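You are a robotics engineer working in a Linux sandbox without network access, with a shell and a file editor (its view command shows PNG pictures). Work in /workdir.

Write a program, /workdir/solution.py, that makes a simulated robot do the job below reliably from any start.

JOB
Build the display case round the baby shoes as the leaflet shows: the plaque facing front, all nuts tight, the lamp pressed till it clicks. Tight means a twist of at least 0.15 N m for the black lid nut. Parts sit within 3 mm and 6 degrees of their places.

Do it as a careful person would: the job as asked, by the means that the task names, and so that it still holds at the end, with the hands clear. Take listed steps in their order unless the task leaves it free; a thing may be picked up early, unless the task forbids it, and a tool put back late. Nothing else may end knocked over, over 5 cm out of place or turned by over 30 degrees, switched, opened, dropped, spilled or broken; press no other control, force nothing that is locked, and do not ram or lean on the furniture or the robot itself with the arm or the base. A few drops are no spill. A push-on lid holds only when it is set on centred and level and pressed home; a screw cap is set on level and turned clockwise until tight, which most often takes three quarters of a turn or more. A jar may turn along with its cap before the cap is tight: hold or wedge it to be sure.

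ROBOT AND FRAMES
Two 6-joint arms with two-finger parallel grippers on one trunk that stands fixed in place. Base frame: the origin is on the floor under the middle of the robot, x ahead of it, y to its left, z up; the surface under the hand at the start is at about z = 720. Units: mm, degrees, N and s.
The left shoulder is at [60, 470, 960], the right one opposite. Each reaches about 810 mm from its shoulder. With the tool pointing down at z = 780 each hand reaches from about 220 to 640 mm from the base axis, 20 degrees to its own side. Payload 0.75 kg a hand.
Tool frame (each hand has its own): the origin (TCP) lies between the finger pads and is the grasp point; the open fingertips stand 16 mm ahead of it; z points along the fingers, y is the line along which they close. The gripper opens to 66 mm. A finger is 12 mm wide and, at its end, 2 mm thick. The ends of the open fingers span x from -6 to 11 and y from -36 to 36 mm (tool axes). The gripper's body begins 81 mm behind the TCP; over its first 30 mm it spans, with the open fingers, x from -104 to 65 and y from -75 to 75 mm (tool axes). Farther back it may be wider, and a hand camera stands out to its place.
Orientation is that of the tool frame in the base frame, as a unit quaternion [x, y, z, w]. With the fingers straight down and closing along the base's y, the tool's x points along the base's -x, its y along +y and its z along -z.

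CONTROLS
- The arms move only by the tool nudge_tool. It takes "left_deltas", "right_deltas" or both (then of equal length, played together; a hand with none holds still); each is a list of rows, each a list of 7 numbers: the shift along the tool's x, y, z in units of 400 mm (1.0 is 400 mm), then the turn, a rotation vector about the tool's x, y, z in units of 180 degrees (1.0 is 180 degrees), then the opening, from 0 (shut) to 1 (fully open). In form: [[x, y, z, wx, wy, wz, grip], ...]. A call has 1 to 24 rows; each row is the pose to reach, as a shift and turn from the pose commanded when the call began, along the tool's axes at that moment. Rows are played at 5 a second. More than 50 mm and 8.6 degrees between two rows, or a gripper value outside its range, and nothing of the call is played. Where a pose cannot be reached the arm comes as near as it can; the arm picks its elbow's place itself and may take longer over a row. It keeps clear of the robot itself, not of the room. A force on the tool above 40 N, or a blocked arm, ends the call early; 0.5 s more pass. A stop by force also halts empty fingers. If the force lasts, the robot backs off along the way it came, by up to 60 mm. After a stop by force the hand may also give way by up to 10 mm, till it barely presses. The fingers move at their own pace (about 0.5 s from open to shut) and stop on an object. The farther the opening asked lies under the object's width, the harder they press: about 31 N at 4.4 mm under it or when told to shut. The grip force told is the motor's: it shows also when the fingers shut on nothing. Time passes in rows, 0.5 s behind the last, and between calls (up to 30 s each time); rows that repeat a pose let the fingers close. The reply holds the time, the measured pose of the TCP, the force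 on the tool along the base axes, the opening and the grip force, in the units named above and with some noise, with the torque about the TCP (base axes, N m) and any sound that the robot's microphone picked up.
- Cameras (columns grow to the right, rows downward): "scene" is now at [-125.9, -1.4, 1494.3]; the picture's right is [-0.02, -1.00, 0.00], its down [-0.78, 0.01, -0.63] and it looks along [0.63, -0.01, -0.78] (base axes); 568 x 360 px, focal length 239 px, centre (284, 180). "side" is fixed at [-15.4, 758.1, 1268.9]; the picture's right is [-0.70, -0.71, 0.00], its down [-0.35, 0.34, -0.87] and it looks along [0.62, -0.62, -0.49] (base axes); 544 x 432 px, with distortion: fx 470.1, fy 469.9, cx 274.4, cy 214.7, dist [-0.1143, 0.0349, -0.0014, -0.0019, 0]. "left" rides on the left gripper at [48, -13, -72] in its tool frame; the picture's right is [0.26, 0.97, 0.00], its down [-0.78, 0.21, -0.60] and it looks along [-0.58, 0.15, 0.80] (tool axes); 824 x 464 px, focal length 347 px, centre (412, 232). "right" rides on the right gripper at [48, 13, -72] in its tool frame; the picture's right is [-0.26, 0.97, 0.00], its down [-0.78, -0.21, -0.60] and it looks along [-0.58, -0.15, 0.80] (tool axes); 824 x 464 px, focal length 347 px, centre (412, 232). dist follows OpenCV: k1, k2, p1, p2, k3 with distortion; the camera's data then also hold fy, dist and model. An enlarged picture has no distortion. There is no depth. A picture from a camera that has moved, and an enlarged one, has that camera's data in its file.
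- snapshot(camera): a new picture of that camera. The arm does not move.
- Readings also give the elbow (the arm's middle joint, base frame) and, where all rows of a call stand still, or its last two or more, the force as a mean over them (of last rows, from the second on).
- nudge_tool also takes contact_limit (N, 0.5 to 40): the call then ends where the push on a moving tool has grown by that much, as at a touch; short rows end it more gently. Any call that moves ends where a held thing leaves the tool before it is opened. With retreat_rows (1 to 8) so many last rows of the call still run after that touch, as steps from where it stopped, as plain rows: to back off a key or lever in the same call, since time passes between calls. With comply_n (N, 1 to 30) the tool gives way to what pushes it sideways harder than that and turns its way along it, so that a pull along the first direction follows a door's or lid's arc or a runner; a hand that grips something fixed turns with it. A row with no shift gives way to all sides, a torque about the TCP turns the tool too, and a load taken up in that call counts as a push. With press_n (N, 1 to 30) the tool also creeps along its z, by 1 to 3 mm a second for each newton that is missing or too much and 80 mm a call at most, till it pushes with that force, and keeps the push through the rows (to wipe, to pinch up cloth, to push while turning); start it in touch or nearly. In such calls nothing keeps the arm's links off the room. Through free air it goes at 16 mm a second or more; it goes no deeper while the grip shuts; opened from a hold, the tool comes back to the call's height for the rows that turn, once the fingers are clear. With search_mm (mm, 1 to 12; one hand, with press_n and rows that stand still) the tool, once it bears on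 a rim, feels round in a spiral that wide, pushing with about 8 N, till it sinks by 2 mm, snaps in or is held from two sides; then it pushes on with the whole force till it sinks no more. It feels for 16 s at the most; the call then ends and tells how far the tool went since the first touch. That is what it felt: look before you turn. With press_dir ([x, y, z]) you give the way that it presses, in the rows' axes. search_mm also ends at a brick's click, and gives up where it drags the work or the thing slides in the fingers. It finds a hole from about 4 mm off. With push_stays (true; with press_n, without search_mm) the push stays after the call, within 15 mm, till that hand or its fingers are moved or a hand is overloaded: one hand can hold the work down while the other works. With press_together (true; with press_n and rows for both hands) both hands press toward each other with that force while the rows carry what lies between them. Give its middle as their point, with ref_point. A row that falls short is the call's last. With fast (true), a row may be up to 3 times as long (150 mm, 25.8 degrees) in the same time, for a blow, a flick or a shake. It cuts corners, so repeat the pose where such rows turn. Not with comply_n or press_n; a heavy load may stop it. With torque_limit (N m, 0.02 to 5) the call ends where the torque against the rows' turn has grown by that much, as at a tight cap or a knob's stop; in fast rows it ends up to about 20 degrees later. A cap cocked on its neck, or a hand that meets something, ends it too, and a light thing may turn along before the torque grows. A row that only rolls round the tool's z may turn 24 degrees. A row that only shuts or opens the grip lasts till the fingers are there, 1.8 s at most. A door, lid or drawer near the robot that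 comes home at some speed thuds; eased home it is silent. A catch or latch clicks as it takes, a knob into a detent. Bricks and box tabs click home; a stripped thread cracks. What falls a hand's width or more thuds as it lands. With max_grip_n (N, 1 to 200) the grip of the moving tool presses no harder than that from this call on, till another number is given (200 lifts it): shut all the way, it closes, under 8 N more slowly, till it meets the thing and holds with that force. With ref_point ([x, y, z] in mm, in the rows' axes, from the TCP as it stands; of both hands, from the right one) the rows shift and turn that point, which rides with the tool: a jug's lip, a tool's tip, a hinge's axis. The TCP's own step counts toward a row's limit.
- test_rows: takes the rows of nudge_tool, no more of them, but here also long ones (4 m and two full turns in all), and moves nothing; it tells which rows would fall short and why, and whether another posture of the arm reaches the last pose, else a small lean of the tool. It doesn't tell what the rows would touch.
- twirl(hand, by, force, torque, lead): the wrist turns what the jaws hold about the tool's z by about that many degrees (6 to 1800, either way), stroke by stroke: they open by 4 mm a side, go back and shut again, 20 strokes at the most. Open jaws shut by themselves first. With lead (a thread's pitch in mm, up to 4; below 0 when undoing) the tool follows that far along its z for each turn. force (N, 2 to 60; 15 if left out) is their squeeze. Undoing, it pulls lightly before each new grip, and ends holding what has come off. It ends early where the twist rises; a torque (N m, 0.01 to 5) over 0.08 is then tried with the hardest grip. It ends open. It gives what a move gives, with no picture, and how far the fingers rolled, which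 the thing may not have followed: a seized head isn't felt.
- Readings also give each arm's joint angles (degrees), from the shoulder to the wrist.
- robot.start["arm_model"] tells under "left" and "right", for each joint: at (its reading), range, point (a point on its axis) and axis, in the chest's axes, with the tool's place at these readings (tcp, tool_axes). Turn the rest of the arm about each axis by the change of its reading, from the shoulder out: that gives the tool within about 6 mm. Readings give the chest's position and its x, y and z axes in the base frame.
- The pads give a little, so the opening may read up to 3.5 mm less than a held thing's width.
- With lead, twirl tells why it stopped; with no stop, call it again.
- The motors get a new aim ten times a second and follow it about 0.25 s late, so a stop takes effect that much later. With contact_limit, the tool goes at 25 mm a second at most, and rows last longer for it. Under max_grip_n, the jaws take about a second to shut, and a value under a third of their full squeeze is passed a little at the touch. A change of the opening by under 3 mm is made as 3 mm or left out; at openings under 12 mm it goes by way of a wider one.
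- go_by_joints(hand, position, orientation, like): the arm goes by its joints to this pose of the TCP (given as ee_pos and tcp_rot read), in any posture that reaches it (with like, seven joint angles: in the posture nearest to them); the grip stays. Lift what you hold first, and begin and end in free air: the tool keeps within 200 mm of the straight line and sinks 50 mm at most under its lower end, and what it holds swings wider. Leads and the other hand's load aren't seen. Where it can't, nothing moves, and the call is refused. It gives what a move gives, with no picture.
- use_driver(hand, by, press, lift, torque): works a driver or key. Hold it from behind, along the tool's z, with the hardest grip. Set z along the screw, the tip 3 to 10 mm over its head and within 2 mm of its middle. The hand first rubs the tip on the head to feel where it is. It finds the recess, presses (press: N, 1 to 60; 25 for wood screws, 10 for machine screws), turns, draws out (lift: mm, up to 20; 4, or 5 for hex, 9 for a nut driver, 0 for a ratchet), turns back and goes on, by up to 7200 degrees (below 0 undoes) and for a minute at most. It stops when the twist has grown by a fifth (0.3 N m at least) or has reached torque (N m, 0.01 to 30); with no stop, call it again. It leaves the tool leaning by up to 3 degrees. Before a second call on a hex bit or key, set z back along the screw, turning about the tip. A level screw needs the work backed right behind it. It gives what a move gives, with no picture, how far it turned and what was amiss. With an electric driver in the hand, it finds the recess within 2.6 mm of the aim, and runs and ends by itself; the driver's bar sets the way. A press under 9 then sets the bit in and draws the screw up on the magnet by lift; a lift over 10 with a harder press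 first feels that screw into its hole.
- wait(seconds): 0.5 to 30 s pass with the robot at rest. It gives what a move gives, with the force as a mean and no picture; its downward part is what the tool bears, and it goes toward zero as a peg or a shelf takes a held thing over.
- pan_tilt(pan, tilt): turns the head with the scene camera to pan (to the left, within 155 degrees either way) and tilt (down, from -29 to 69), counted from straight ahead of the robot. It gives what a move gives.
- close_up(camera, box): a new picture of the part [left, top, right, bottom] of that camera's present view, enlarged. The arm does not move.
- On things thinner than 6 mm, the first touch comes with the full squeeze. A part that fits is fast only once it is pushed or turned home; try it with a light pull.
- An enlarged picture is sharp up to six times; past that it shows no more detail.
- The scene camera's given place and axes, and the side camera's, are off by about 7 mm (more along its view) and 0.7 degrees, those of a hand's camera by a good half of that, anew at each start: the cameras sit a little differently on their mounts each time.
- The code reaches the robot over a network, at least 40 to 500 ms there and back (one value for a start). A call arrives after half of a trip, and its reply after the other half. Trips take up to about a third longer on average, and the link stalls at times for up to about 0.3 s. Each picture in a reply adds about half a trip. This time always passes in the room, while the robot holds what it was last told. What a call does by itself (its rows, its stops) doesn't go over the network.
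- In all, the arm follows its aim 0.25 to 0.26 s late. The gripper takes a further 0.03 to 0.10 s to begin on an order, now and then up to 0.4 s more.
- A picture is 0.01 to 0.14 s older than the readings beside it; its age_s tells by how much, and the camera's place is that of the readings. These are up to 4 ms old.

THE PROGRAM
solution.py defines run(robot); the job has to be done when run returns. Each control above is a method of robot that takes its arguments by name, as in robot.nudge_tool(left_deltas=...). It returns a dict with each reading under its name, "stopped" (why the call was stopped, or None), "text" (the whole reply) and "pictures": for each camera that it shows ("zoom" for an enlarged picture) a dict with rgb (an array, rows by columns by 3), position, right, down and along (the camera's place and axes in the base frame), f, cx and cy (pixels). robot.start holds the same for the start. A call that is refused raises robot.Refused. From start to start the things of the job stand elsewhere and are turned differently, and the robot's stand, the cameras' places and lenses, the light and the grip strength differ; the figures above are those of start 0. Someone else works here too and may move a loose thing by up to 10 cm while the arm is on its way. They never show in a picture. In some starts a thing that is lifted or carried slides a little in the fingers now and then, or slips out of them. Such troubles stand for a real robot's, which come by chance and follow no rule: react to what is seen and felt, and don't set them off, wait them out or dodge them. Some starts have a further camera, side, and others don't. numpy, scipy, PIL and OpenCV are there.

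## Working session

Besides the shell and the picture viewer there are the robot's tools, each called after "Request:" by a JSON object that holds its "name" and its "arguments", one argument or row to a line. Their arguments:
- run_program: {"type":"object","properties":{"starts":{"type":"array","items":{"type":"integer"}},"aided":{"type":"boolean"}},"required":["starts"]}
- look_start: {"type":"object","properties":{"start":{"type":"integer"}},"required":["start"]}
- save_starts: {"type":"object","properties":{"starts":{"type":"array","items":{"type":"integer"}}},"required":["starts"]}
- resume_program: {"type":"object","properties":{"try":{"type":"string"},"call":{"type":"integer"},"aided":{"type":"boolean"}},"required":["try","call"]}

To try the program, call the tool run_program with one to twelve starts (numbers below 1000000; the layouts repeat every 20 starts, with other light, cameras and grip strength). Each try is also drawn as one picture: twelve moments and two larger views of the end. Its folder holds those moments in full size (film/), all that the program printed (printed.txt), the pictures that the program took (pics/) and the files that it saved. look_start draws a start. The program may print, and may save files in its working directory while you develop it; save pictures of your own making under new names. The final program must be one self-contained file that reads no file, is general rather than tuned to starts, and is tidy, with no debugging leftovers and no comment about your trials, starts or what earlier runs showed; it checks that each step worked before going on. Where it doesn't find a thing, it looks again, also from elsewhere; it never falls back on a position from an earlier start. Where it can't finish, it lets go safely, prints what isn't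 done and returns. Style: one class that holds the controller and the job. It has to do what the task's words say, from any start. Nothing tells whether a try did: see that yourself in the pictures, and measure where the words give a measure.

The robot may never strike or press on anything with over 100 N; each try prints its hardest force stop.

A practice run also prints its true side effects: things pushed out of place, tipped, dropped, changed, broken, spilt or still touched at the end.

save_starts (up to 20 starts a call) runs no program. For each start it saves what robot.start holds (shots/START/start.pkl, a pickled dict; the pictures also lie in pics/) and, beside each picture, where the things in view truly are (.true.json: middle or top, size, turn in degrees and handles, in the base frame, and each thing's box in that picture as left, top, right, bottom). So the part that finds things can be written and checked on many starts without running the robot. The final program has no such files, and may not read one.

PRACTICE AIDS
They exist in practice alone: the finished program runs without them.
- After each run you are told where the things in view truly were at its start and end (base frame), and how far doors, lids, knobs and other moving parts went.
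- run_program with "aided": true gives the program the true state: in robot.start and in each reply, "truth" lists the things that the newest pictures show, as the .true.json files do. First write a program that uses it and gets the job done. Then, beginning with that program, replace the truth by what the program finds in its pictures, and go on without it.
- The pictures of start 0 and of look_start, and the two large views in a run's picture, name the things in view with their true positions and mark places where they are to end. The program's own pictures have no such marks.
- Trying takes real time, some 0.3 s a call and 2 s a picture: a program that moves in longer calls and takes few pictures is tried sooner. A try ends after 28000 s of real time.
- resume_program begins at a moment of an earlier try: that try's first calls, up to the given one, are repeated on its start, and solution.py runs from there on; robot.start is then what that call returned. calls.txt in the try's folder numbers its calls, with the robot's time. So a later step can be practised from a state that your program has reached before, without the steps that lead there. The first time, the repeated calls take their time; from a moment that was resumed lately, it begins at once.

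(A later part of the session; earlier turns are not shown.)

View /tmp/a.jpg

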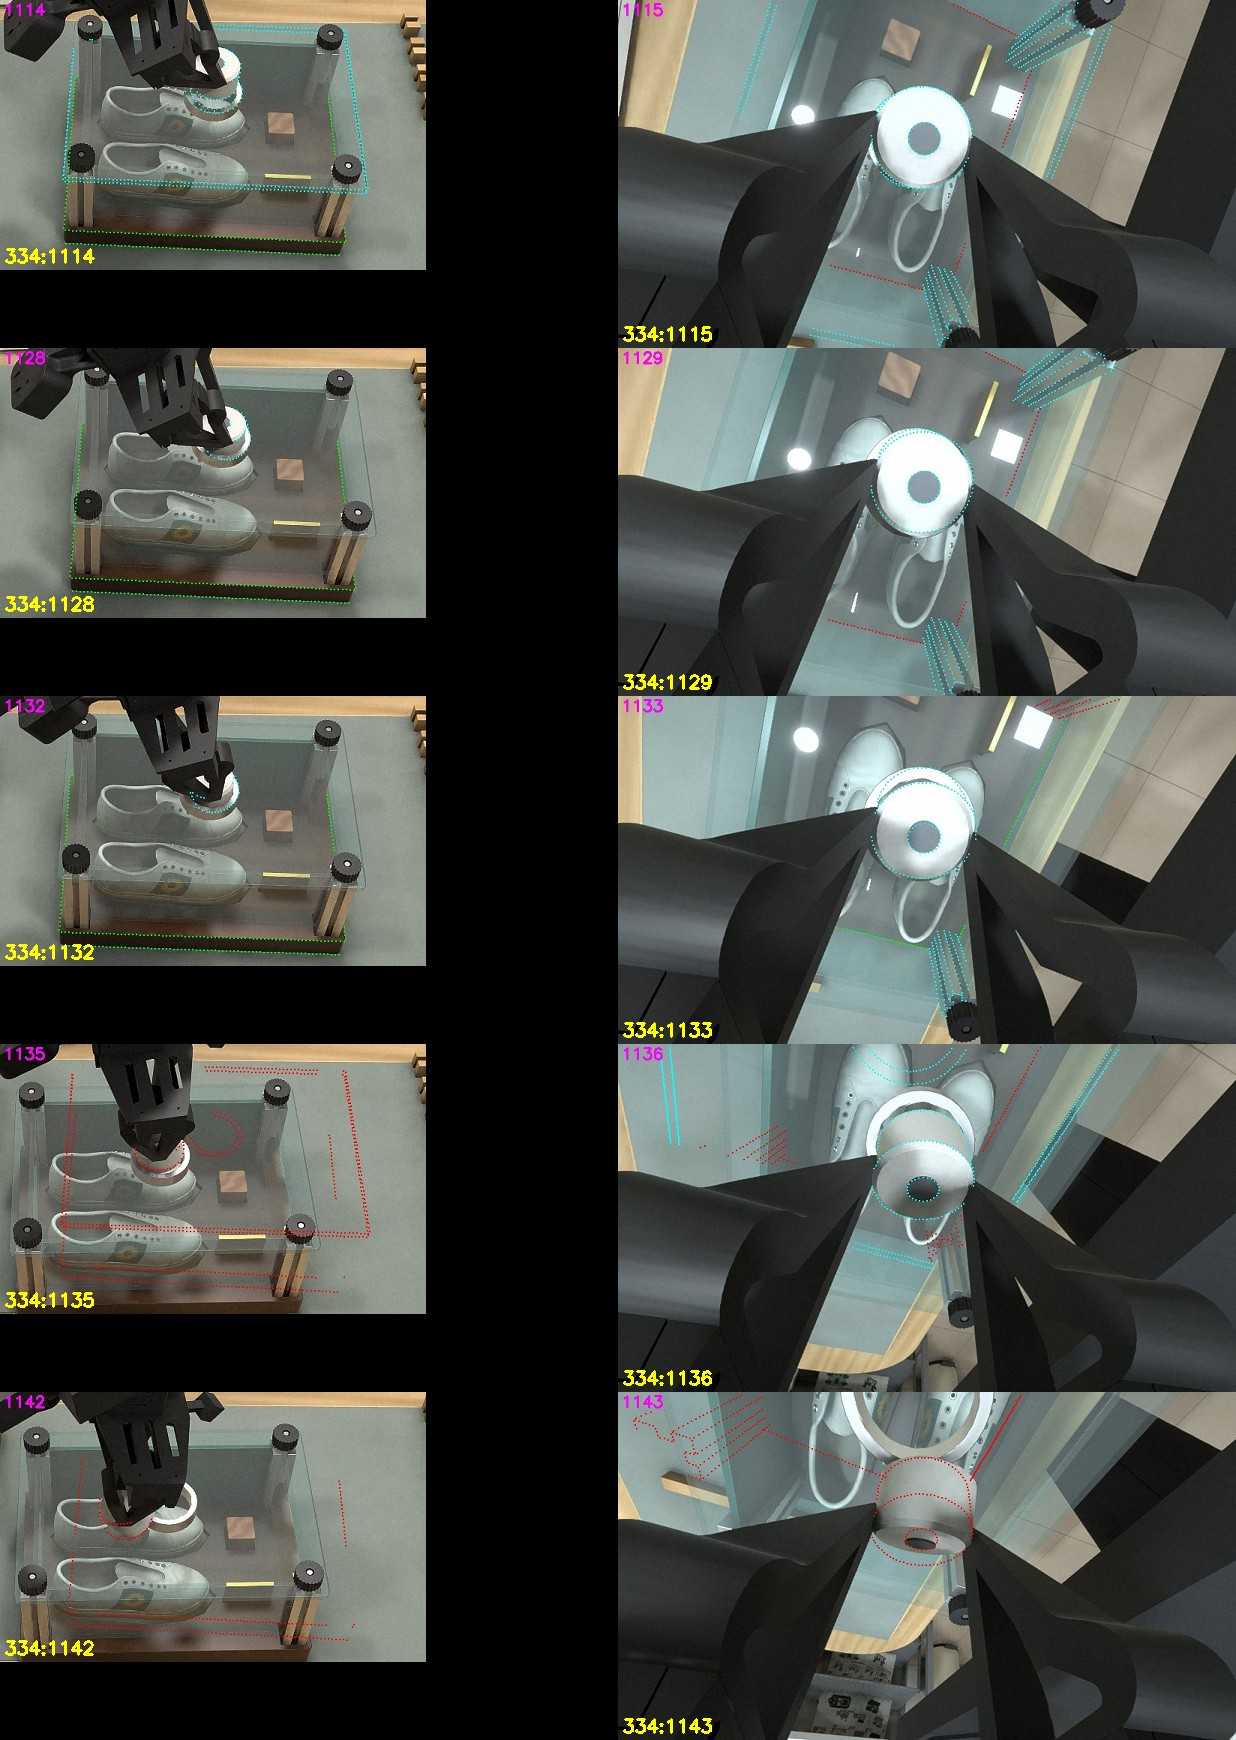

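```bash
cd /workdir && ls runs/027_start341/pics | grep png | sort -n | awk -F_ '$1>780 && $1<900' | tr '\n' ' '; echo; sed -n '800,870p' runs/027_start341/calls.txt | tr '\n' ';'
```

```text
781_zoom.png 782_right.png 786_left.png 788_left.png 793_left.png 796_zoom.png 797_left.png 799_zoom.png 800_left.png 812_zoom.png 813_left.png 816_right.png 818_right.png 829_right.png 837_right.png 842_zoom.png 844_zoom.png 846_right.png 848_scene.png 849_zoom.png 850_zoom.png 851_zoom.png 852_zoom.png 853_zoom.png 854_zoom.png 856_left.png 858_left.png 863_left.png 866_zoom.png 867_left.png 869_zoom.png 870_left.png 883_zoom.png 884_left.png 898_zoom.png 899_left.png 
800 956.6 s close_up;801 956.8 s close_up;802 957.0 s close_up;803 968.2 s nudge_tool;804 968.3 s snapshot;805 969.9 s nudge_tool;806 970.0 s snapshot;807 971.1 s nudge_tool;808 972.1 s nudge_tool;809 973.3 s nudge_tool;810 974.9 s nudge_tool;811 975.0 s snapshot;812 980.0 s nudge_tool;813 981.1 s nudge_tool;814 981.2 s close_up;815 981.4 s snapshot;816 983.1 s nudge_tool;817 983.2 s close_up;818 983.4 s snapshot;819 984.4 s nudge_tool;820 985.4 s nudge_tool;821 986.8 s nudge_tool;822 987.6 s nudge_tool;823 988.4 s nudge_tool;824 989.8 s nudge_tool;825 990.6 s nudge_tool;826 991.4 s nudge_tool;827 992.8 s nudge_tool;828 993.6 s nudge_tool;829 994.4 s nudge_tool;830 995.8 s nudge_tool;831 995.9 s close_up;832 996.1 s snapshot;833 997.0 s nudge_tool;834 997.8 s nudge_tool;835 999.2 s nudge_tool;836 1000.0 s nudge_tool;837 1000.8 s nudge_tool;838 1002.2 s nudge_tool;839 1003.0 s nudge_tool;840 1003.9 s nudge_tool;841 1005.3 s nudge_tool;842 1006.2 s nudge_tool;843 1007.0 s nudge_tool;844 1008.5 s nudge_tool;845 1008.5 s close_up;846 1008.7 s snapshot;847 1010.0 s nudge_tool;848 1010.1 s close_up;849 1013.1 s nudge_tool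;850 1014.4 s nudge_tool;851 1014.5 s close_up;852 1014.7 s snapshot;853 1016.0 s nudge_tool;854 1017.4 s nudge_tool;855 1017.5 s close_up;856 1017.7 s snapshot;857 1018.9 s nudge_tool;858 1020.1 s nudge_tool;859 1021.5 s nudge_tool;860 1022.7 s nudge_tool;861 1022.9 s close_up;862 1023.0 s snapshot;863 1023.2 s close_up;864 1029.7 s nudge_tool;865 1031.1 s nudge_tool;866 1036.0 s nudge_tool;867 1038.0 s nudge_tool;868 1038.0 s snapshot;869 1039.8 s nudge_tool;870 1039.9 s snapshot;
```

```bash
cd /workdir && ls runs/027_start341/pics | grep png | sort -n | awk -F_ '$1>895 && $1<940' | tr '\n' ' '; python3 dev/sheet.py /tmp/b.jpg runs/027_start341 863 866 867 869 870 883 884 898 899 -c 3 -s 0.62 -r
```

```text
898_zoom.png 899_left.png 901_zoom.png 904_zoom.png 905_left.png 908_zoom.png 909_left.png 914_zoom.png 915_left.png 916_zoom.png 921_right.png 923_right.png 928_right.png 931_zoom.png 932_right.png 934_zoom.png 935_right.png 
```

View /tmp/b.jpg

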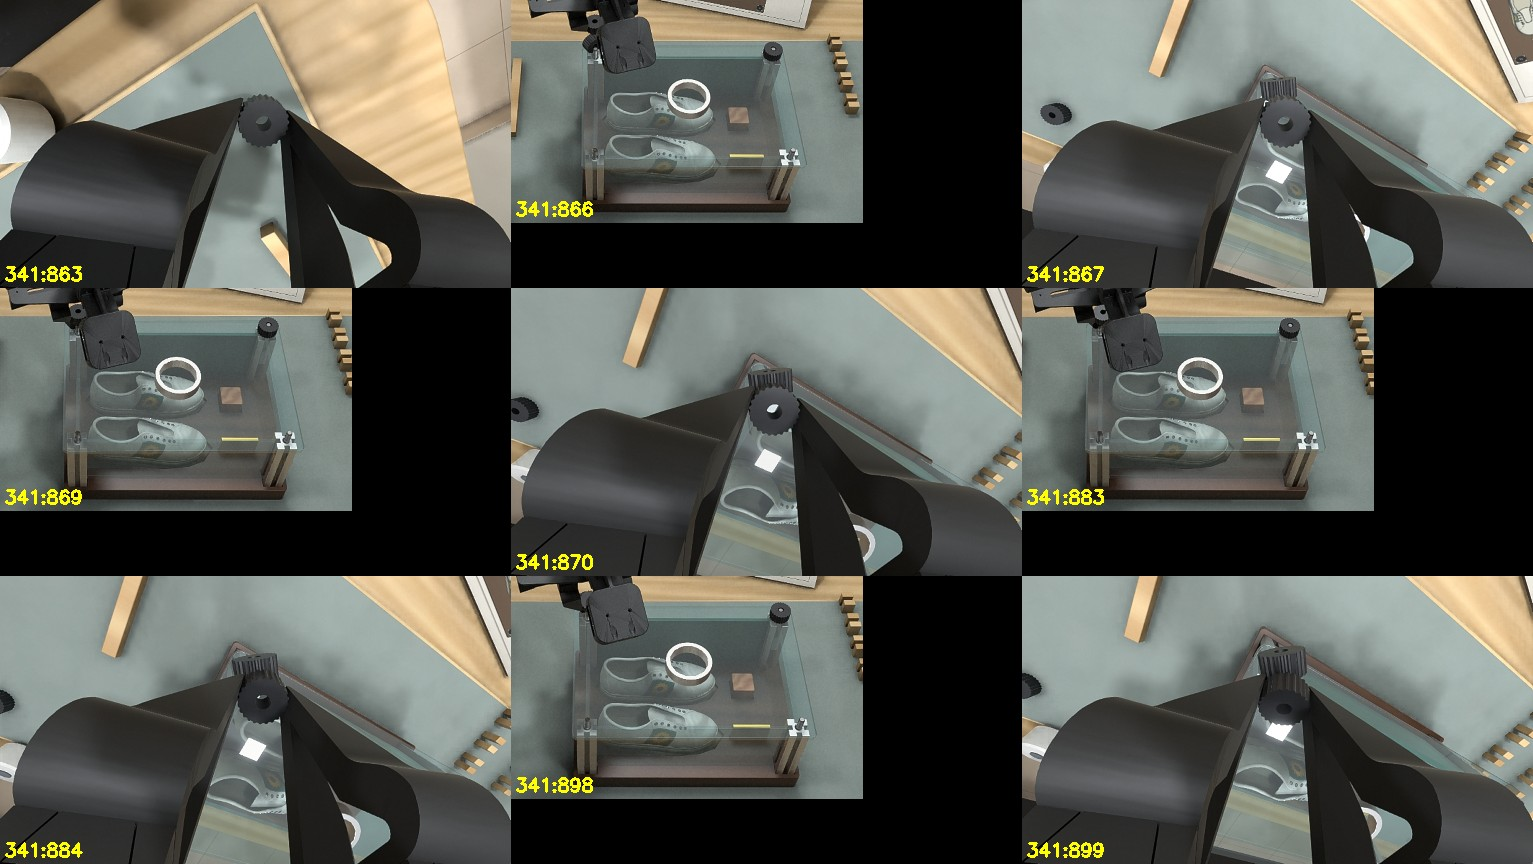

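```bash
cd /workdir && python3 dev/sheet.py /tmp/b.jpg runs/027_start341 786 788 793 796 797 799 800 812 813 816 818 829 837 842 844 846 -c 4 -s 0.55 -r
```

```text
(no output)
```

View /tmp/b.jpg

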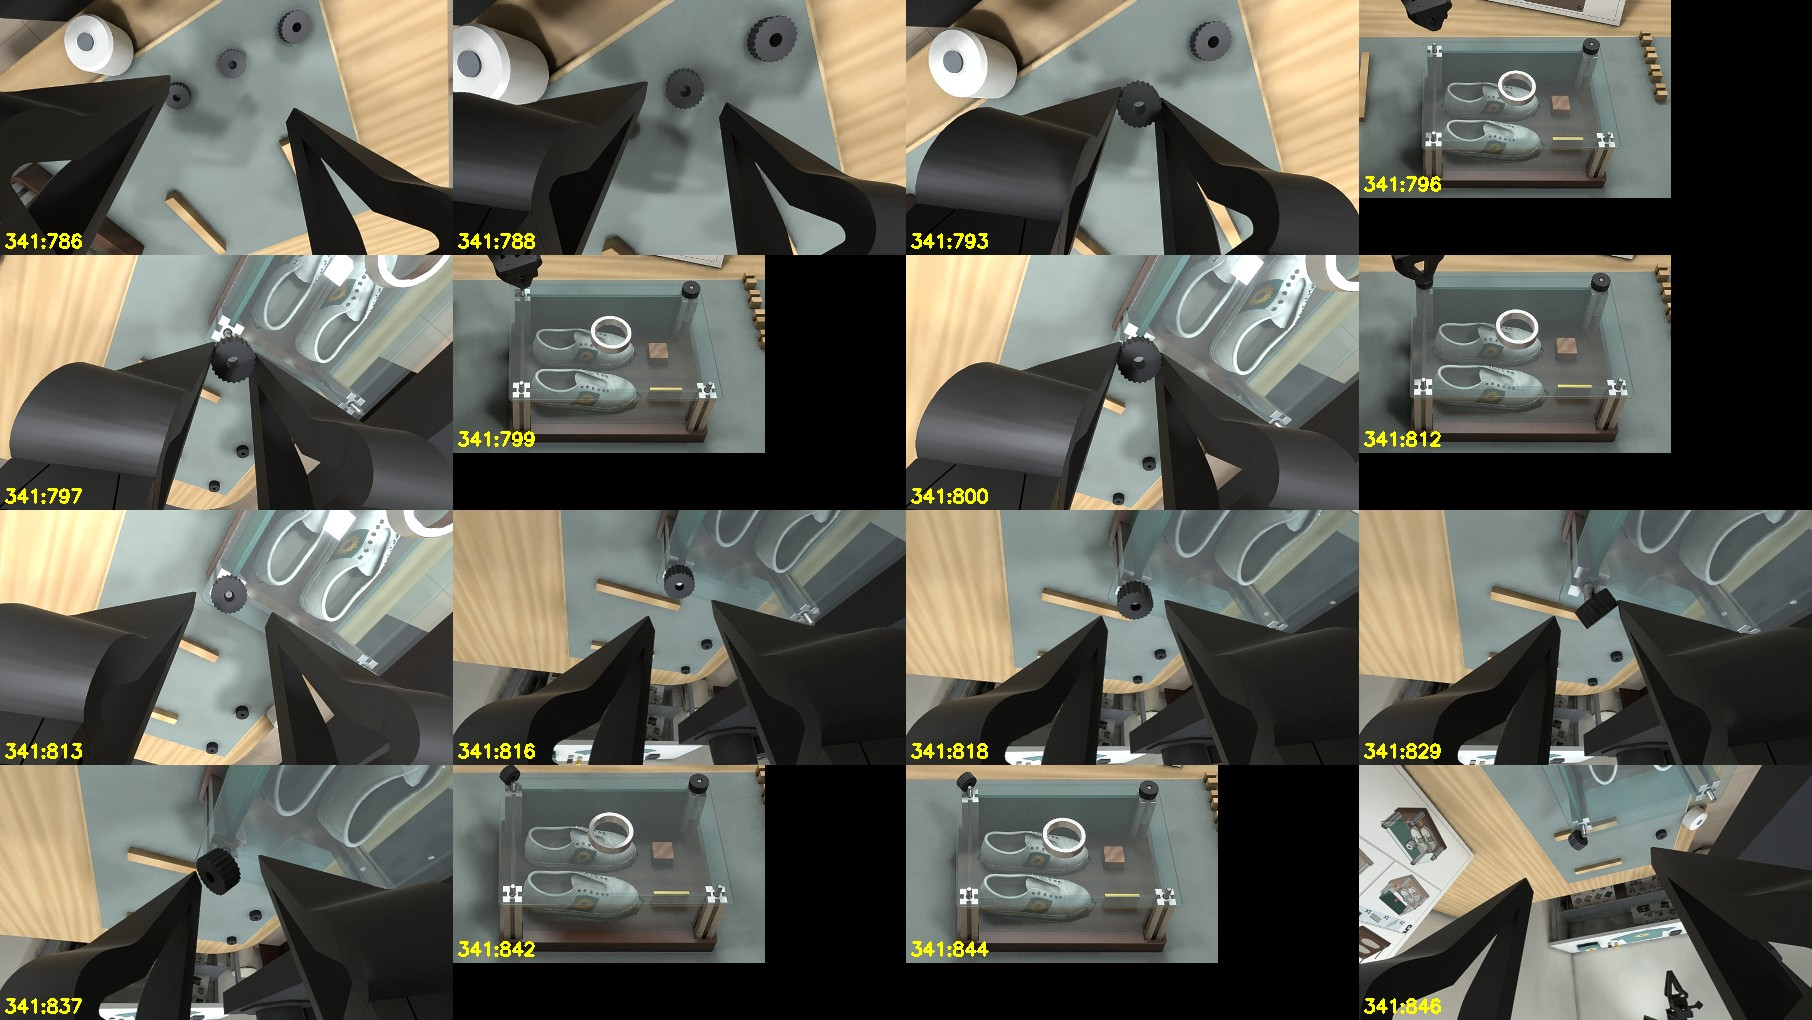

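```bash
cd /workdir; cat > dev/ends.py <<'EOF'
import sys,glob,cv2,numpy as np,os
ims=[]
for d in sorted(glob.glob(f'runs/{sys.argv[1]}_start*')):
    f=max(glob.glob(d+'/pics/*_zoom.png'),key=lambda f:int(os.path.basename(f).split('_')[0]))
    im=cv2.resize(cv2.imread(f),(568,360)); cv2.putText(im,d[-3:],(4,350),0,.7,(0,255,255),2); ims.append(im)
while len(ims)%3: ims.append(np.zeros_like(ims[0]))
cv2.imwrite(sys.argv[2],np.vstack([np.hstack(ims[i:i+3]) for i in range(0,len(ims),3)]),[1,92])
EOF
python3 dev/ends.py 027 /tmp/c.jpg
```

```text
(no output)
```

View /tmp/c.jpg

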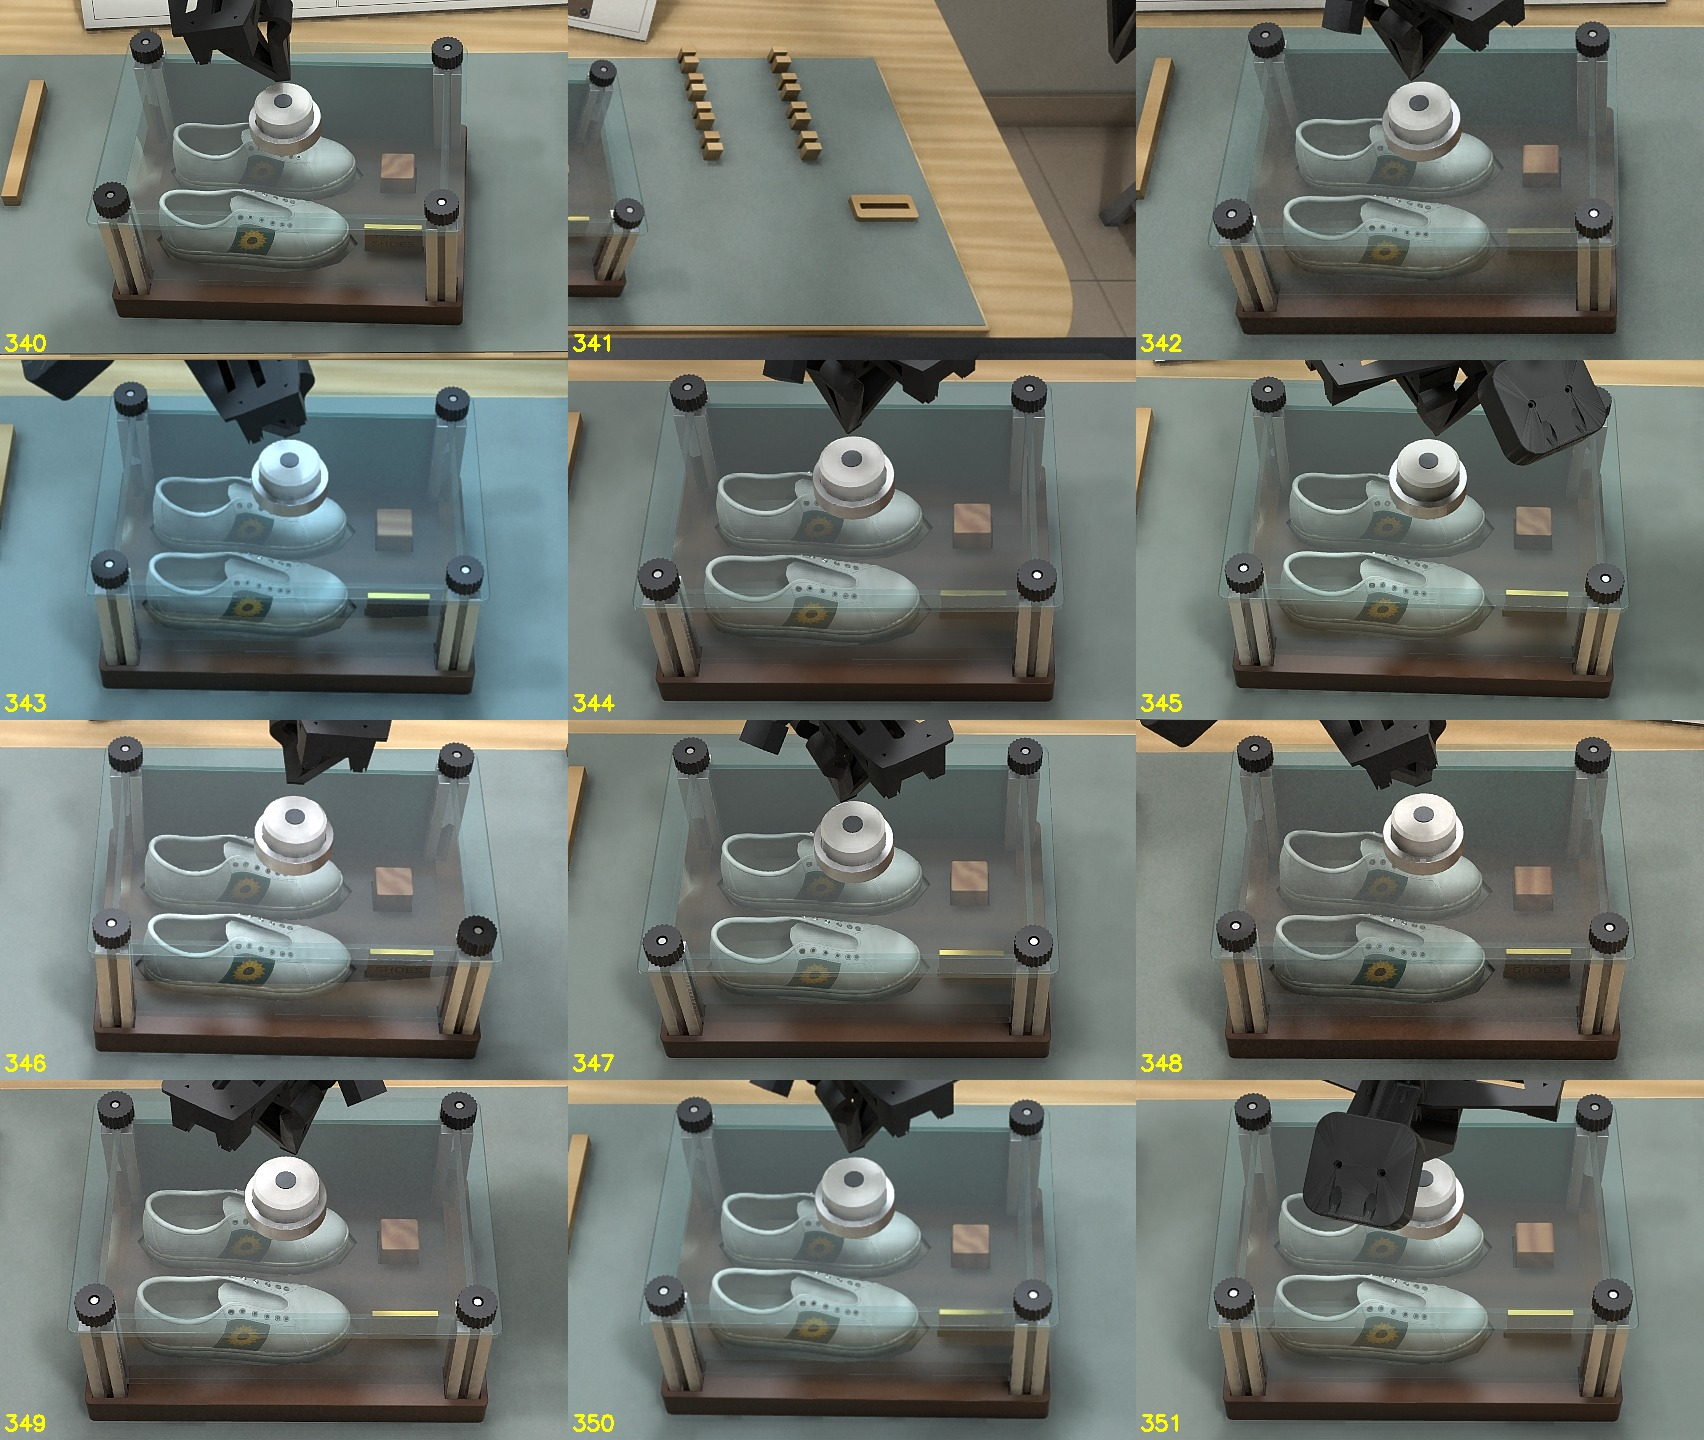

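```bash
cd /workdir && cat > dev/tol.py <<'EOF'
"""rows: start; shoes x2 (x y z turn); cube; plaque; posts x4"""
import numpy as np,sys
def go(name,v):
    v=np.array(v,float).reshape(-1,4); posts=v[4:8,:2]; c=posts.mean(0); d=posts-c
    ref=np.sign(d)*[70,105]; yaw=np.arctan2(np.sum(ref[:,0]*d[:,1]-ref[:,1]*d[:,0]),np.sum(ref*d))
    R=np.array([[np.cos(yaw),np.sin(yaw)],[-np.sin(yaw),np.cos(yaw)]]); out=[]
    for p,place in zip(v[:4],[None,None,(28,-71,756),(-36,-71,760)]):
        r=R@(p[:2]-c)
        if place is None: place=(32*np.sign(r[0]),26,772.2)
        e=np.r_[r,p[2]]-place; out.append('(%4.1f %4.1f %4.1f |%3.1f)'%(*e,np.linalg.norm(e)))
    print(name,'yaw %4.1f'%np.degrees(yaw),*out)
for l in open(sys.argv[1]):
    t=l.split(); go(t[0],t[1:])
EOF
cat > dev/end027.txt <<'EOF'
340 468 123 772 -91 530 121 772 -92 523 25 756 0 460 27 760 0 571 199 0 0 424 -6 0 0 564 -11 0 0 431 203 0 0
341 317 -72 773 -91 380 -75 772 -91 376 -171 756 0 312 -171 760 0 280 5 0 0 278 -205 0 0 419 4 0 0 417 -206 0 0
342 365 128 772 -90 428 128 772 -90 425 31 756 0 362 30 760 0 468 -3 0 0 467 206 0 0 328 -4 0 0 327 206 0 0
343 481 27 772 -91 417 28 772 -90 475 -71 756 0 409 -70 760 0 520 104 0 0 376 -104 0 0 379 106 0 0 516 -106 0 0
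344 366 79 772 -90 431 78 772 -90 425 -19 756 0 362 -19 760 0 467 -54 0 0 468 156 0 0 328 157 0 0 327 -54 0 0
345 362 28 772 -91 426 27 772 -91 420 -71 756 0 357 -70 760 0 465 104 0 0 325 106 0 0 322 -104 0 0 462 -106 0 0
346 410 -26 772 -91 476 -25 772 -91 470 -124 756 0 406 -122 760 0 516 52 0 0 375 54 0 0 371 -156 0 0 511 -158 0 0
347 315 76 772 -90 379 76 772 -90 375 -20 756 0 311 -21 760 0 417 155 0 0 278 -55 0 0 277 155 0 0 418 -54 0 0
348 416 27 772 -90 481 26 774 -91 475 -71 756 0 411 -71 760 0 519 104 0 0 377 -105 0 0 379 105 0 0 517 -106 0 0
349 314 26 772 -90 379 25 772 -91 374 -72 756 0 310 -72 760 0 418 104 0 0 278 105 0 0 276 -105 0 0 417 -106 0 0
350 367 78 774 -91 430 78 772 -91 425 -20 756 0 361 -20 760 0 467 -54 0 0 469 155 0 0 329 157 0 0 327 -53 0 0
351 364 25 772 -91 428 26 772 -91 424 -72 756 0 360 -72 760 0 468 104 0 0 327 105 0 0 326 -105 0 0 466 -106 0 0
EOF
python3 dev/tol.py dev/end027.txt; ls start0/pics looks* 2>/dev/null | head -30; ls; ls shots/0/pics; cat shots/0/pics/000_left.true.json | head -c 1800
```

```text
340 yaw -1.9 ( 1.6 -0.2 -0.2 |1.7) (-0.3 -0.2 -0.2 |0.4) (-0.2  0.6  0.0 |0.7) ( 0.8  0.6  0.0 |1.0)
341 yaw -0.5 ( 0.3  2.2  0.8 |2.4) (-0.7 -0.2 -0.2 |0.8) ( 0.1  0.7  0.0 |0.8) ( 0.1  0.2  0.0 |0.2)
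342 yaw  0.3 (-0.4  0.9 -0.2 |1.0) (-1.4  0.6 -0.2 |1.5) (-0.8  0.6  0.0 |1.0) ( 0.2 -0.1  0.0 |0.2)
343 yaw -0.9 ( 0.8  1.5 -0.2 |1.7) ( 0.8  1.5 -0.2 |1.7) ( 0.4  0.4  0.0 |0.6) (-1.6  0.4  0.0 |1.7)
344 yaw -0.3 ( 0.4  1.6 -0.2 |1.7) ( 1.4  0.9 -0.2 |1.7) (-0.2  0.9  0.0 |0.9) ( 0.8  0.6  0.0 |1.0)
345 yaw -0.8 ( 0.1  1.5 -0.2 |1.6) ( 0.1  1.5 -0.2 |1.5) (-0.5  0.4  0.0 |0.6) ( 0.5  0.5  0.0 |0.7)
346 yaw -1.1 (-1.7 -0.6 -0.2 |1.9) ( 0.2  1.6 -0.2 |1.7) ( 0.1 -0.5  0.0 |0.5) ( 0.1  0.3  0.0 |0.3)
347 yaw  0.3 (-0.4 -0.1 -0.2 |0.4) (-0.4 -0.4 -0.2 |0.6) (-0.8  0.6  0.0 |1.0) (-0.8 -0.1  0.0 |0.8)
348 yaw -0.5 (-0.2  1.2 -0.2 |1.3) ( 0.8  0.8  1.8 |2.1) (-0.4  0.7  0.0 |0.8) (-0.4  0.2  0.0 |0.4)
349 yaw -0.4 (-1.4  0.3 -0.2 |1.5) (-0.4 -0.3 -0.2 |0.5) (-0.7 -0.3  0.0 |0.8) (-0.7 -0.8  0.0 |1.1)
350 yaw -0.6 ( 0.7  0.4  1.8 |2.0) (-0.3  1.1 -0.2 |1.1) (-0.3  0.0  0.0 |0.3) (-0.3 -0.6  0.0 |0.7)
351 yaw -0.4 (-0.9 -0.7 -0.2 |1.2) (-0.9  0.7 -0.2 |1.2) (-0.2 -0.3  0.0 |0.4) (-0.2 -0.8  0.0 |0.8)
start0/pics:
000_left.json
000_left.png
000_right.json
000_right.png
000_scene.json
000_scene.png
000_side.json
000_side.png
E.pkl
build.py
dev
dev.py
exp_common.py
kin.py
lib.py
m0.py
mont.py
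old
pics
runs
shots
solution.py
src
src_old1
src_old2
src_old3
src_old4
start0
t1.py
t10.py
t11.py
t12.py
t13.py
t14.py
t15.py
t16.py
t17.py
t18.py
t19.py
t2.py
t3.py
t4.py
t5.py
t6.py
t7.py
t8.py
t9.py
v1.py
v2.py
v3.py
v4.py
x.py
x2.py
000_left.json
000_left.png
000_left.true.json
000_right.json
000_right.png
000_right.true.json
000_scene.json
000_scene.png
000_scene.true.json
000_side.json
000_side.png
000_side.true.json
{"time_s": 0.0, "things": [{"name": "baby shoe", "centre": [503.0, -135.0, 754.0], "size": [131.0, 47.0, 47.0], "yaw": -90.0, "tilt": 0, "foot_top_z": [730.0, 778.0]}, {"name": "baby shoe", "centre": [425.0, -135.0, 754.0], "size": [131.0, 47.0, 47.0], "yaw": -90.0, "tilt": 0, "foot_top_z": [730.0, 778.0]}, {"name": "cedar cube", "centre": [548.0, -289.0, 742.0], "size": [24.0, 24.0, 24.0], "yaw": 58.0, "tilt": 0, "foot_top_z": [730.0, 754.0]}, {"name": "brass plaque", "centre": [498.0, -265.0, 746.0], "size": [40.0, 4.0, 32.0], "yaw": -90.0, "tilt": 0, "foot_top_z": [730.0, 762.0]}, {"name": "grooved corner post", "centre": [645.0, 190.0, 771.0], "size": [20.0, 20.0, 81.0], "yaw": -90.0, "tilt": 0, "foot_top_z": [730.0, 811.0]}, {"name": "grooved corner post", "centre": [645.0, 130.0, 771.0], "size": [20.0, 20.0, 81.0], "yaw": -90.0, "tilt": 0, "foot_top_z": [730.0, 811.0]}, {"name": "grooved corner post", "centre": [645.0, 70.0, 771.0], "size": [20.0, 20.0, 81.0], "yaw": -90.0, "tilt": 0, "foot_top_z": [730.0, 811.0], "box": [77, 165, 109, 174]}, {"name": "grooved corner post", "centre": [645.0, 10.0, 771.0], "size": [20.0, 20.0, 81.0], "yaw": -90.0, "tilt": 0, "foot_top_z": [730.0, 811.0], "box": [0, 148, 57, 183]}, {"name": "green back panel", "centre": [668.0, -170.0, 768.0], "size": [197.0, 4.0, 75.0], "yaw": -90.0, "tilt": 0, "foot_top_z": [730.0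, 805.0]}, {"name": "long clear pane", "centre": [633.0, -170.0, 768.0], "size": [197.0, 4.0, 75.0], "yaw": -90.0, "tilt": 0, "foot_top_z": [730.0, 805.0]}, {"name": "short clear pane", "centre": [598.0, -170.0, 768.0], "size": [127.0, 4.0, 75.0], "yaw": -90.0, "tilt": 0, "foot_top_z": [730.0, 805.0]}, {"name": "short clear pane", "centre": [563.0, -170.0, 768.0], "size": [127.0, 4.0, 75.0], "yaw": -90.0, "tilt": 0, "foot
```

```bash
cd /workdir && grep -n "self.note" src/i_skills.py | head -40; sed -n 1,140p dev/log.py; grep -hE "TURN" runs/024_start*/log.txt | head -60
```

```text
56:        self.note('  closed off', off, 'gap', arm.gap, 'force', arm.reply[arm.name + '_grip_force'], lengthwise)
138:        self.note('  watch', stand and (apply(inverse(where(pane)) @ stand.pose, other.camera.pose[:3, 3]), stand.pose[:3, 3]))
167:            self.note('  hop', attempt, 'aim', (apply(aside @ down, feet) - apply(down, feet))[0, :2], 'landed', (landed - apply(down, feet)).ravel(), 'F', arm.reply[arm.name + '_force'], 'grip', step_between(frame(PAD), arm.grip.pose))
199:                self.note('  lower', goal - push, self.offset(thing, seat), 'F', arm.reply[arm.name + '_force'])
243:        self.note('seated', self.offset(thing, seat))
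271:        self.note('released', off)
337:                self.note('ESCAPE', plan.arm.name, plan.cost, plan.seat[:3, 3])
368:        self.note('TURN', arm.name, 'tilt', -np.degrees(np.arcsin(np.hypot(*grasps[0][:2, 2]))), 'rows', len(grasps) - 1)
385:            self.note('  stroke', angle, spot.turned, 'z', self.offset(nut, spot.seats[0]), 'gap', arm.gap, arm.reply[arm.name + '_force'], arm.reply[arm.name + '_torque'], reply['stopped'])
421:            self.note('  press', push, self.miss(arm, touch(0)), arm.reply[arm.name + '_force'], 'clicks', self.clicks)
452:                self.note('SETBACK', setback)
import pickle,time,os,traceback
np.set_printoptions(precision=1,suppress=True,linewidth=220)
class Spy:
    def __init__(s,robot,job): s.r,s.job,s.n,s.t=robot,job,0,0; s.start=robot.start; s.Refused=robot.Refused
    def __getattr__(s,name):
        def call(**kw):
            if getattr(s.job,'open_from',None):
                k,g=s.job.open_from; s.job.open_from=None
                for rows in (v for n,v in kw.items() if n.endswith('deltas')):
                    for row in rows[k:]: row[6]=g
            r=getattr(s.r,name)(**kw); s.n+=1; s.t=r.get('time_s',s.t)
            extra={k:v for k,v in kw.items() if k not in('left_deltas','right_deltas','position','orientation','press_dir','camera','box')}
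            if name not in('snapshot','close_up'):
                txt=' | '.join(l for l in r['text'].splitlines() if l.strip() and 'joints allow' not in l and not l.startswith(('time_s','left_','right_','chest','head pan')))
                if r['stopped'] or 'heard' in r['text'] or 'out of reach' in r['text']: s.job.note('   CALL',name,extra,'stopped',r['stopped'],txt[:500])
            return r
        return call
_fit=fit_edges
def fit_edges(view,model,*a,**k):
    Dev.used=model; return _fit(view,model,*a,**k)
class Dev(DisplayCase):
    def __init__(s,robot):
        s.f=open('log.txt','w'); os.makedirs('ov',exist_ok=True); s.robot=Spy(robot,s); s.cur=None; s.kept=[]; s.moves=[]
        if 'scene' not in robot.start.get('pictures',{}): robot.start['pictures']=pickle.load(open('/workdir/shots/0/start.pkl','rb'))['pictures']
        super().__init__(s.robot)
    def note(s,*a):
        print(f'[{s.robot.n} t{s.robot.t:.0f}]',*[np.round(x,2) if isinstance(x,(float,np.floating)) else x for x in a],file=s.f,flush=True)
    def snapshot(s,camera,box=None):
        v=super().snapshot(camera,box); v.n=s.robot.n; return v
    def sight(s,view,thing,model=None):
        f=super().sight(view,thing,model); f.view,f.thing,f.model=view,thing,s.used; s.last=f; return f
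    def believe(s,fit): s.last=fit; super().believe(fit)
    def observe(s,view,thing,loose=None,errors=None,model=None):
        start=inverse(where(view.camera))@where(thing)
        ok=super().observe(view,thing,loose,errors,model); f=s.last
        if f.shown>0: s.note('     see',view.camera.name,thing.kind.name,'ok' if ok else 'NO',f'm{f.match:.2f} n{f.shown:.0f}',f.step,'sd',np.sqrt(np.diag(f.doubt)))
        if hasattr(view,'n') and f.shown>0:
            to=inverse(where(view.camera))
            solids=apply(to,np.vstack([s.obstacles(thing,True)]+[s.arm_solids(a,a.camera is not view.camera) for a in s.arms if thing.parent is not a.tool]))
            if s.cur is None or s.cur[0] is not view: s.cur=(view,np.ascontiguousarray(view.image[...,::-1]))
            im=s.cur[1]
            for u in visible_samples(view,f.model,f.pose,solids,5).pixels.round().astype(int): im[u[1]:u[1]+2,u[0]:u[0]+2]=((0,255,0) if thing is s.base else (255,255,0)) if ok else (0,0,255)
            cv2.putText(im,str(view.n),(4,20),0,.7,(255,0,255),2); cv2.imwrite(f'ov/{view.n:04d}.jpg',im,[1,85])
            s.kept.append(dict(n=view.n,f=view.f,centre=view.centre,name=thing.kind.name,start=start,prior=f.prior,pose=f.pose,ok=ok,match=f.match,solids=solids.astype(np.float32),held=any(a.held is thing for a in s.arms),cam=view.camera.name,gap=[a.gap for a in s.arms],tool=[to@where(a.tool) for a in s.arms]))
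        return ok
    def plan(s,things,spot):
        p=super().plan(things,spot)
        if p: s.note('PLAN',spot.kind.name,spot.seats[0][:3,3],p.arm.name,'tilt',-np.degrees(np.arcsin(p.grasp[2,0])),'hold',apply(p.grasp,PAD),'cost',p.cost,'pass' if p.passing else '', 'relay' if p.spot is not spot else '')
        return p
    def follow(s,arm,poses,learn=True,**o):
        q0,tr=arm.joints.copy(),arm.trim.copy(); r=super().follow(arm,poses,learn,**o)
        s.moves.append(dict(n=s.robot.n,arm=arm.name,q0=q0,want=s.joints_for(arm,poses[-1]),prev=s.joints_for(arm,poses[-2]) if len(poses)>1 else q0,got=arm.joints.copy(),aim=backward(arm.shoulder,arm.command),trim=tr,learn=learn,miss=where(arm.tool)[:3,3]-poses[-1][:3,3],k=len(poses),held=arm.held and arm.held.kind.name,F=r[arm.name+'_force'],M=r[arm.name+'_torque'],step=arm.in_step))
        return r
    def save(s):
        class P(pickle.Pickler):
            def persistent_id(_,o): return next((k for k,v in globals().items() if v is o),None) if isinstance(o,Record) and hasattr(o,'period') else None
        for a in s.arms: a.reply={k:v for k,v in a.reply.items() if k!='pictures'}
        P(open(f'ck{s.robot.n}.pkl','wb')).dump(({k:v for k,v in vars(s).items() if k not in('f','robot','cur','kept','last','moves','steps','survey','calibrate','clear_site')},[[(p.thing,p.done,p.rest) for p in st] for st in s.steps],s.robot.n))
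    def load(s,path):
        class U(pickle.Unpickler):
            def persistent_load(_,k): return globals()[k]
        d,th,s.robot.n=U(open(path,'rb')).load(); vars(s).update(d)
        for t in s.things+s.lost: vars(t).setdefault('known',True); vars(t).setdefault('askew',False); vars(t).setdefault('home',None); vars(t).setdefault('seen',True)
        for st,t in zip(s.steps,th):
            for p,x in zip(st,t): p.thing,p.done,p.rest=x
    def finish(s):
        pickle.dump(s.moves,open('moves.pkl','wb'))
        pickle.dump(s.kept,open('kept.pkl','wb')); s.note('END cpu',time.process_time())
    def persist(s,work,*a,**k):
        if work!=s.complete: return super().persist(work,*a,**k)
        spot=a[0]
        if spot.done or [p is spot for st in s.steps for p in st].index(True)>=s.upto: return
        s.save()
        try: super().persist(work,*a,tries=5)
        except RuntimeError as e:
            s.note('FAIL',e)
            if not s.go_on: raise
            s.free_hands(); s.things=[t for t in s.things if not(t.kind is spot.kind and t.parent is None and t.home is not None)]; s.lost=[t for t in s.lost if t.kind is not spot.kind]
    drops=(); slips={}; fuse=None; upto=99; go_on=False
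    def attach(s,arm,thing,grasp):
        super().attach(arm,thing,grasp); name=thing.kind.name
        s.grips=getattr(s,'grips',[])+[name]; s.fuse=s.slips.get((name,s.grips.count(name)))
    def send(s,arm,aims,**o):
        if arm.held is not None and s.fuse is not None:
            if len(aims)>=s.fuse:
                thing,k=arm.held,s.fuse; s.fuse=arm.held=None; s.open_from=(k-1,min(1,(arm.gap+9)/66))
                super().send(arm,aims[:k+1]); arm.opening=arm.gap; s.note('DROP',thing.kind.name,where(thing)[:3,3],where(thing)[:3,2]); s.lose(thing); raise RuntimeError('dropped on purpose')
            s.fuse-=len(aims)
        return super().send(arm,aims,**o)
    def pick(s,plan):
        super().pick(plan)
        if s.robot.n>2100: raise KeyboardInterrupt
        s.picked=getattr(s,'picked',[])+[plan.thing.kind.name]
        for name,nth,tilt,axis,rise,aside in s.drops:
            if name==plan.thing.kind.name and s.picked.count(name)==nth:
                if axis is Z: s.base.pose=shift(*aside)@s.base.pose@spin(Z,tilt); s.note('DROP base belief'); continue
                arm=plan.arm; at=where(arm.tool); p=shift(*aside,rise)@frame(at[:3,3])@(spin(Y,tilt)@frame(turn=at[:3,:3]) if axis is None else frame(turn=at[:3,:3])@spin(axis,tilt))
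                s.move(arm,s.within_reach(arm,p)); s.note('DROP',name,where(plan.thing)[:3,3],where(plan.thing)[:3,2])
                arm.held=None; s.set_opening(arm,min(66,arm.gap+(3 if plan.thing.kind.pane else 40))); s.lose(plan.thing); raise RuntimeError('dropped on purpose')
def attempt(job,resume=None):
    if resume: job.load(resume); job.survey=lambda:None; job.calibrate=lambda a:None; sv=vars(job).copy()
    try: job.build()
    except (Exception,KeyboardInterrupt): job.note('CRASH',traceback.format_exc()); print(traceback.format_exc())
    finally: job.finish()
[790 t954] TURN right tilt -40.0 rows 11
[1100 t1372] TURN left tilt -5.0 rows 20
[1207 t1565] TURN right tilt -5.0 rows 20
[1316 t1770] TURN left tilt -0.0 rows 20
[625 t662] TURN right tilt -0.0 rows 20
[727 t854] TURN right tilt -15.0 rows 20
[803 t1004] TURN left tilt -15.0 rows 20
[861 t1104] TURN right tilt -0.0 rows 20
[965 t1302] TURN right tilt -0.0 rows 20
[723 t902] TURN right tilt -10.0 rows 20
[828 t1111] TURN left tilt -5.0 rows 20
[961 t1347] TURN right tilt -0.0 rows 20
[1069 t1573] TURN left tilt -0.0 rows 20
[634 t825] TURN right tilt -5.0 rows 20
[746 t1044] TURN left tilt -0.0 rows 20
[864 t1282] TURN right tilt -0.0 rows 20
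[974 t1517] TURN left tilt -0.0 rows 20
[656 t691] TURN right tilt -0.0 rows 20
[766 t890] TURN left tilt -25.0 rows 17
[885 t1086] TURN right tilt -0.0 rows 20
[999 t1285] TURN left tilt -0.0 rows 20
[650 t690] TURN right tilt -0.0 rows 20
[758 t891] TURN left tilt -0.0 rows 20
[859 t1083] TURN right tilt -0.0 rows 20
[967 t1275] TURN left tilt -0.0 rows 20
[684 t728] TURN right tilt -15.0 rows 20
[798 t917] TURN left tilt -5.0 rows 20
[903 t1100] TURN right tilt -0.0 rows 20
[1007 t1291] TURN left tilt -0.0 rows 20
[667 t802] TURN right tilt -0.0 rows 20
[771 t1004] TURN left tilt -0.0 rows 20
[881 t1220] TURN right tilt -0.0 rows 20
[983 t1423] TURN left tilt -0.0 rows 20
[642 t907] TURN right tilt -30.0 rows 16
[769 t1149] TURN left tilt -0.0 rows 20
[873 t1362] TURN right tilt -0.0 rows 20
[970 t1588] TURN left tilt -0.0 rows 20
[622 t765] TURN right tilt -0.0 rows 20
[724 t971] TURN left tilt -25.0 rows 17
[919 t1305] TURN right tilt -0.0 rows 20
[1023 t1522] TURN left tilt -0.0 rows 20
[602 t815] TURN right tilt -0.0 rows 20
[713 t1054] TURN right tilt -30.0 rows 17
[827 t1305] TURN right tilt -0.0 rows 20
[930 t1524] TURN left tilt -0.0 rows 20
[675 t859] TURN right tilt -0.0 rows 20
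[780 t1071] TURN left tilt -0.0 rows 20
[886 t1275] TURN right tilt -0.0 rows 20
[991 t1490] TURN left tilt -0.0 rows 20
```

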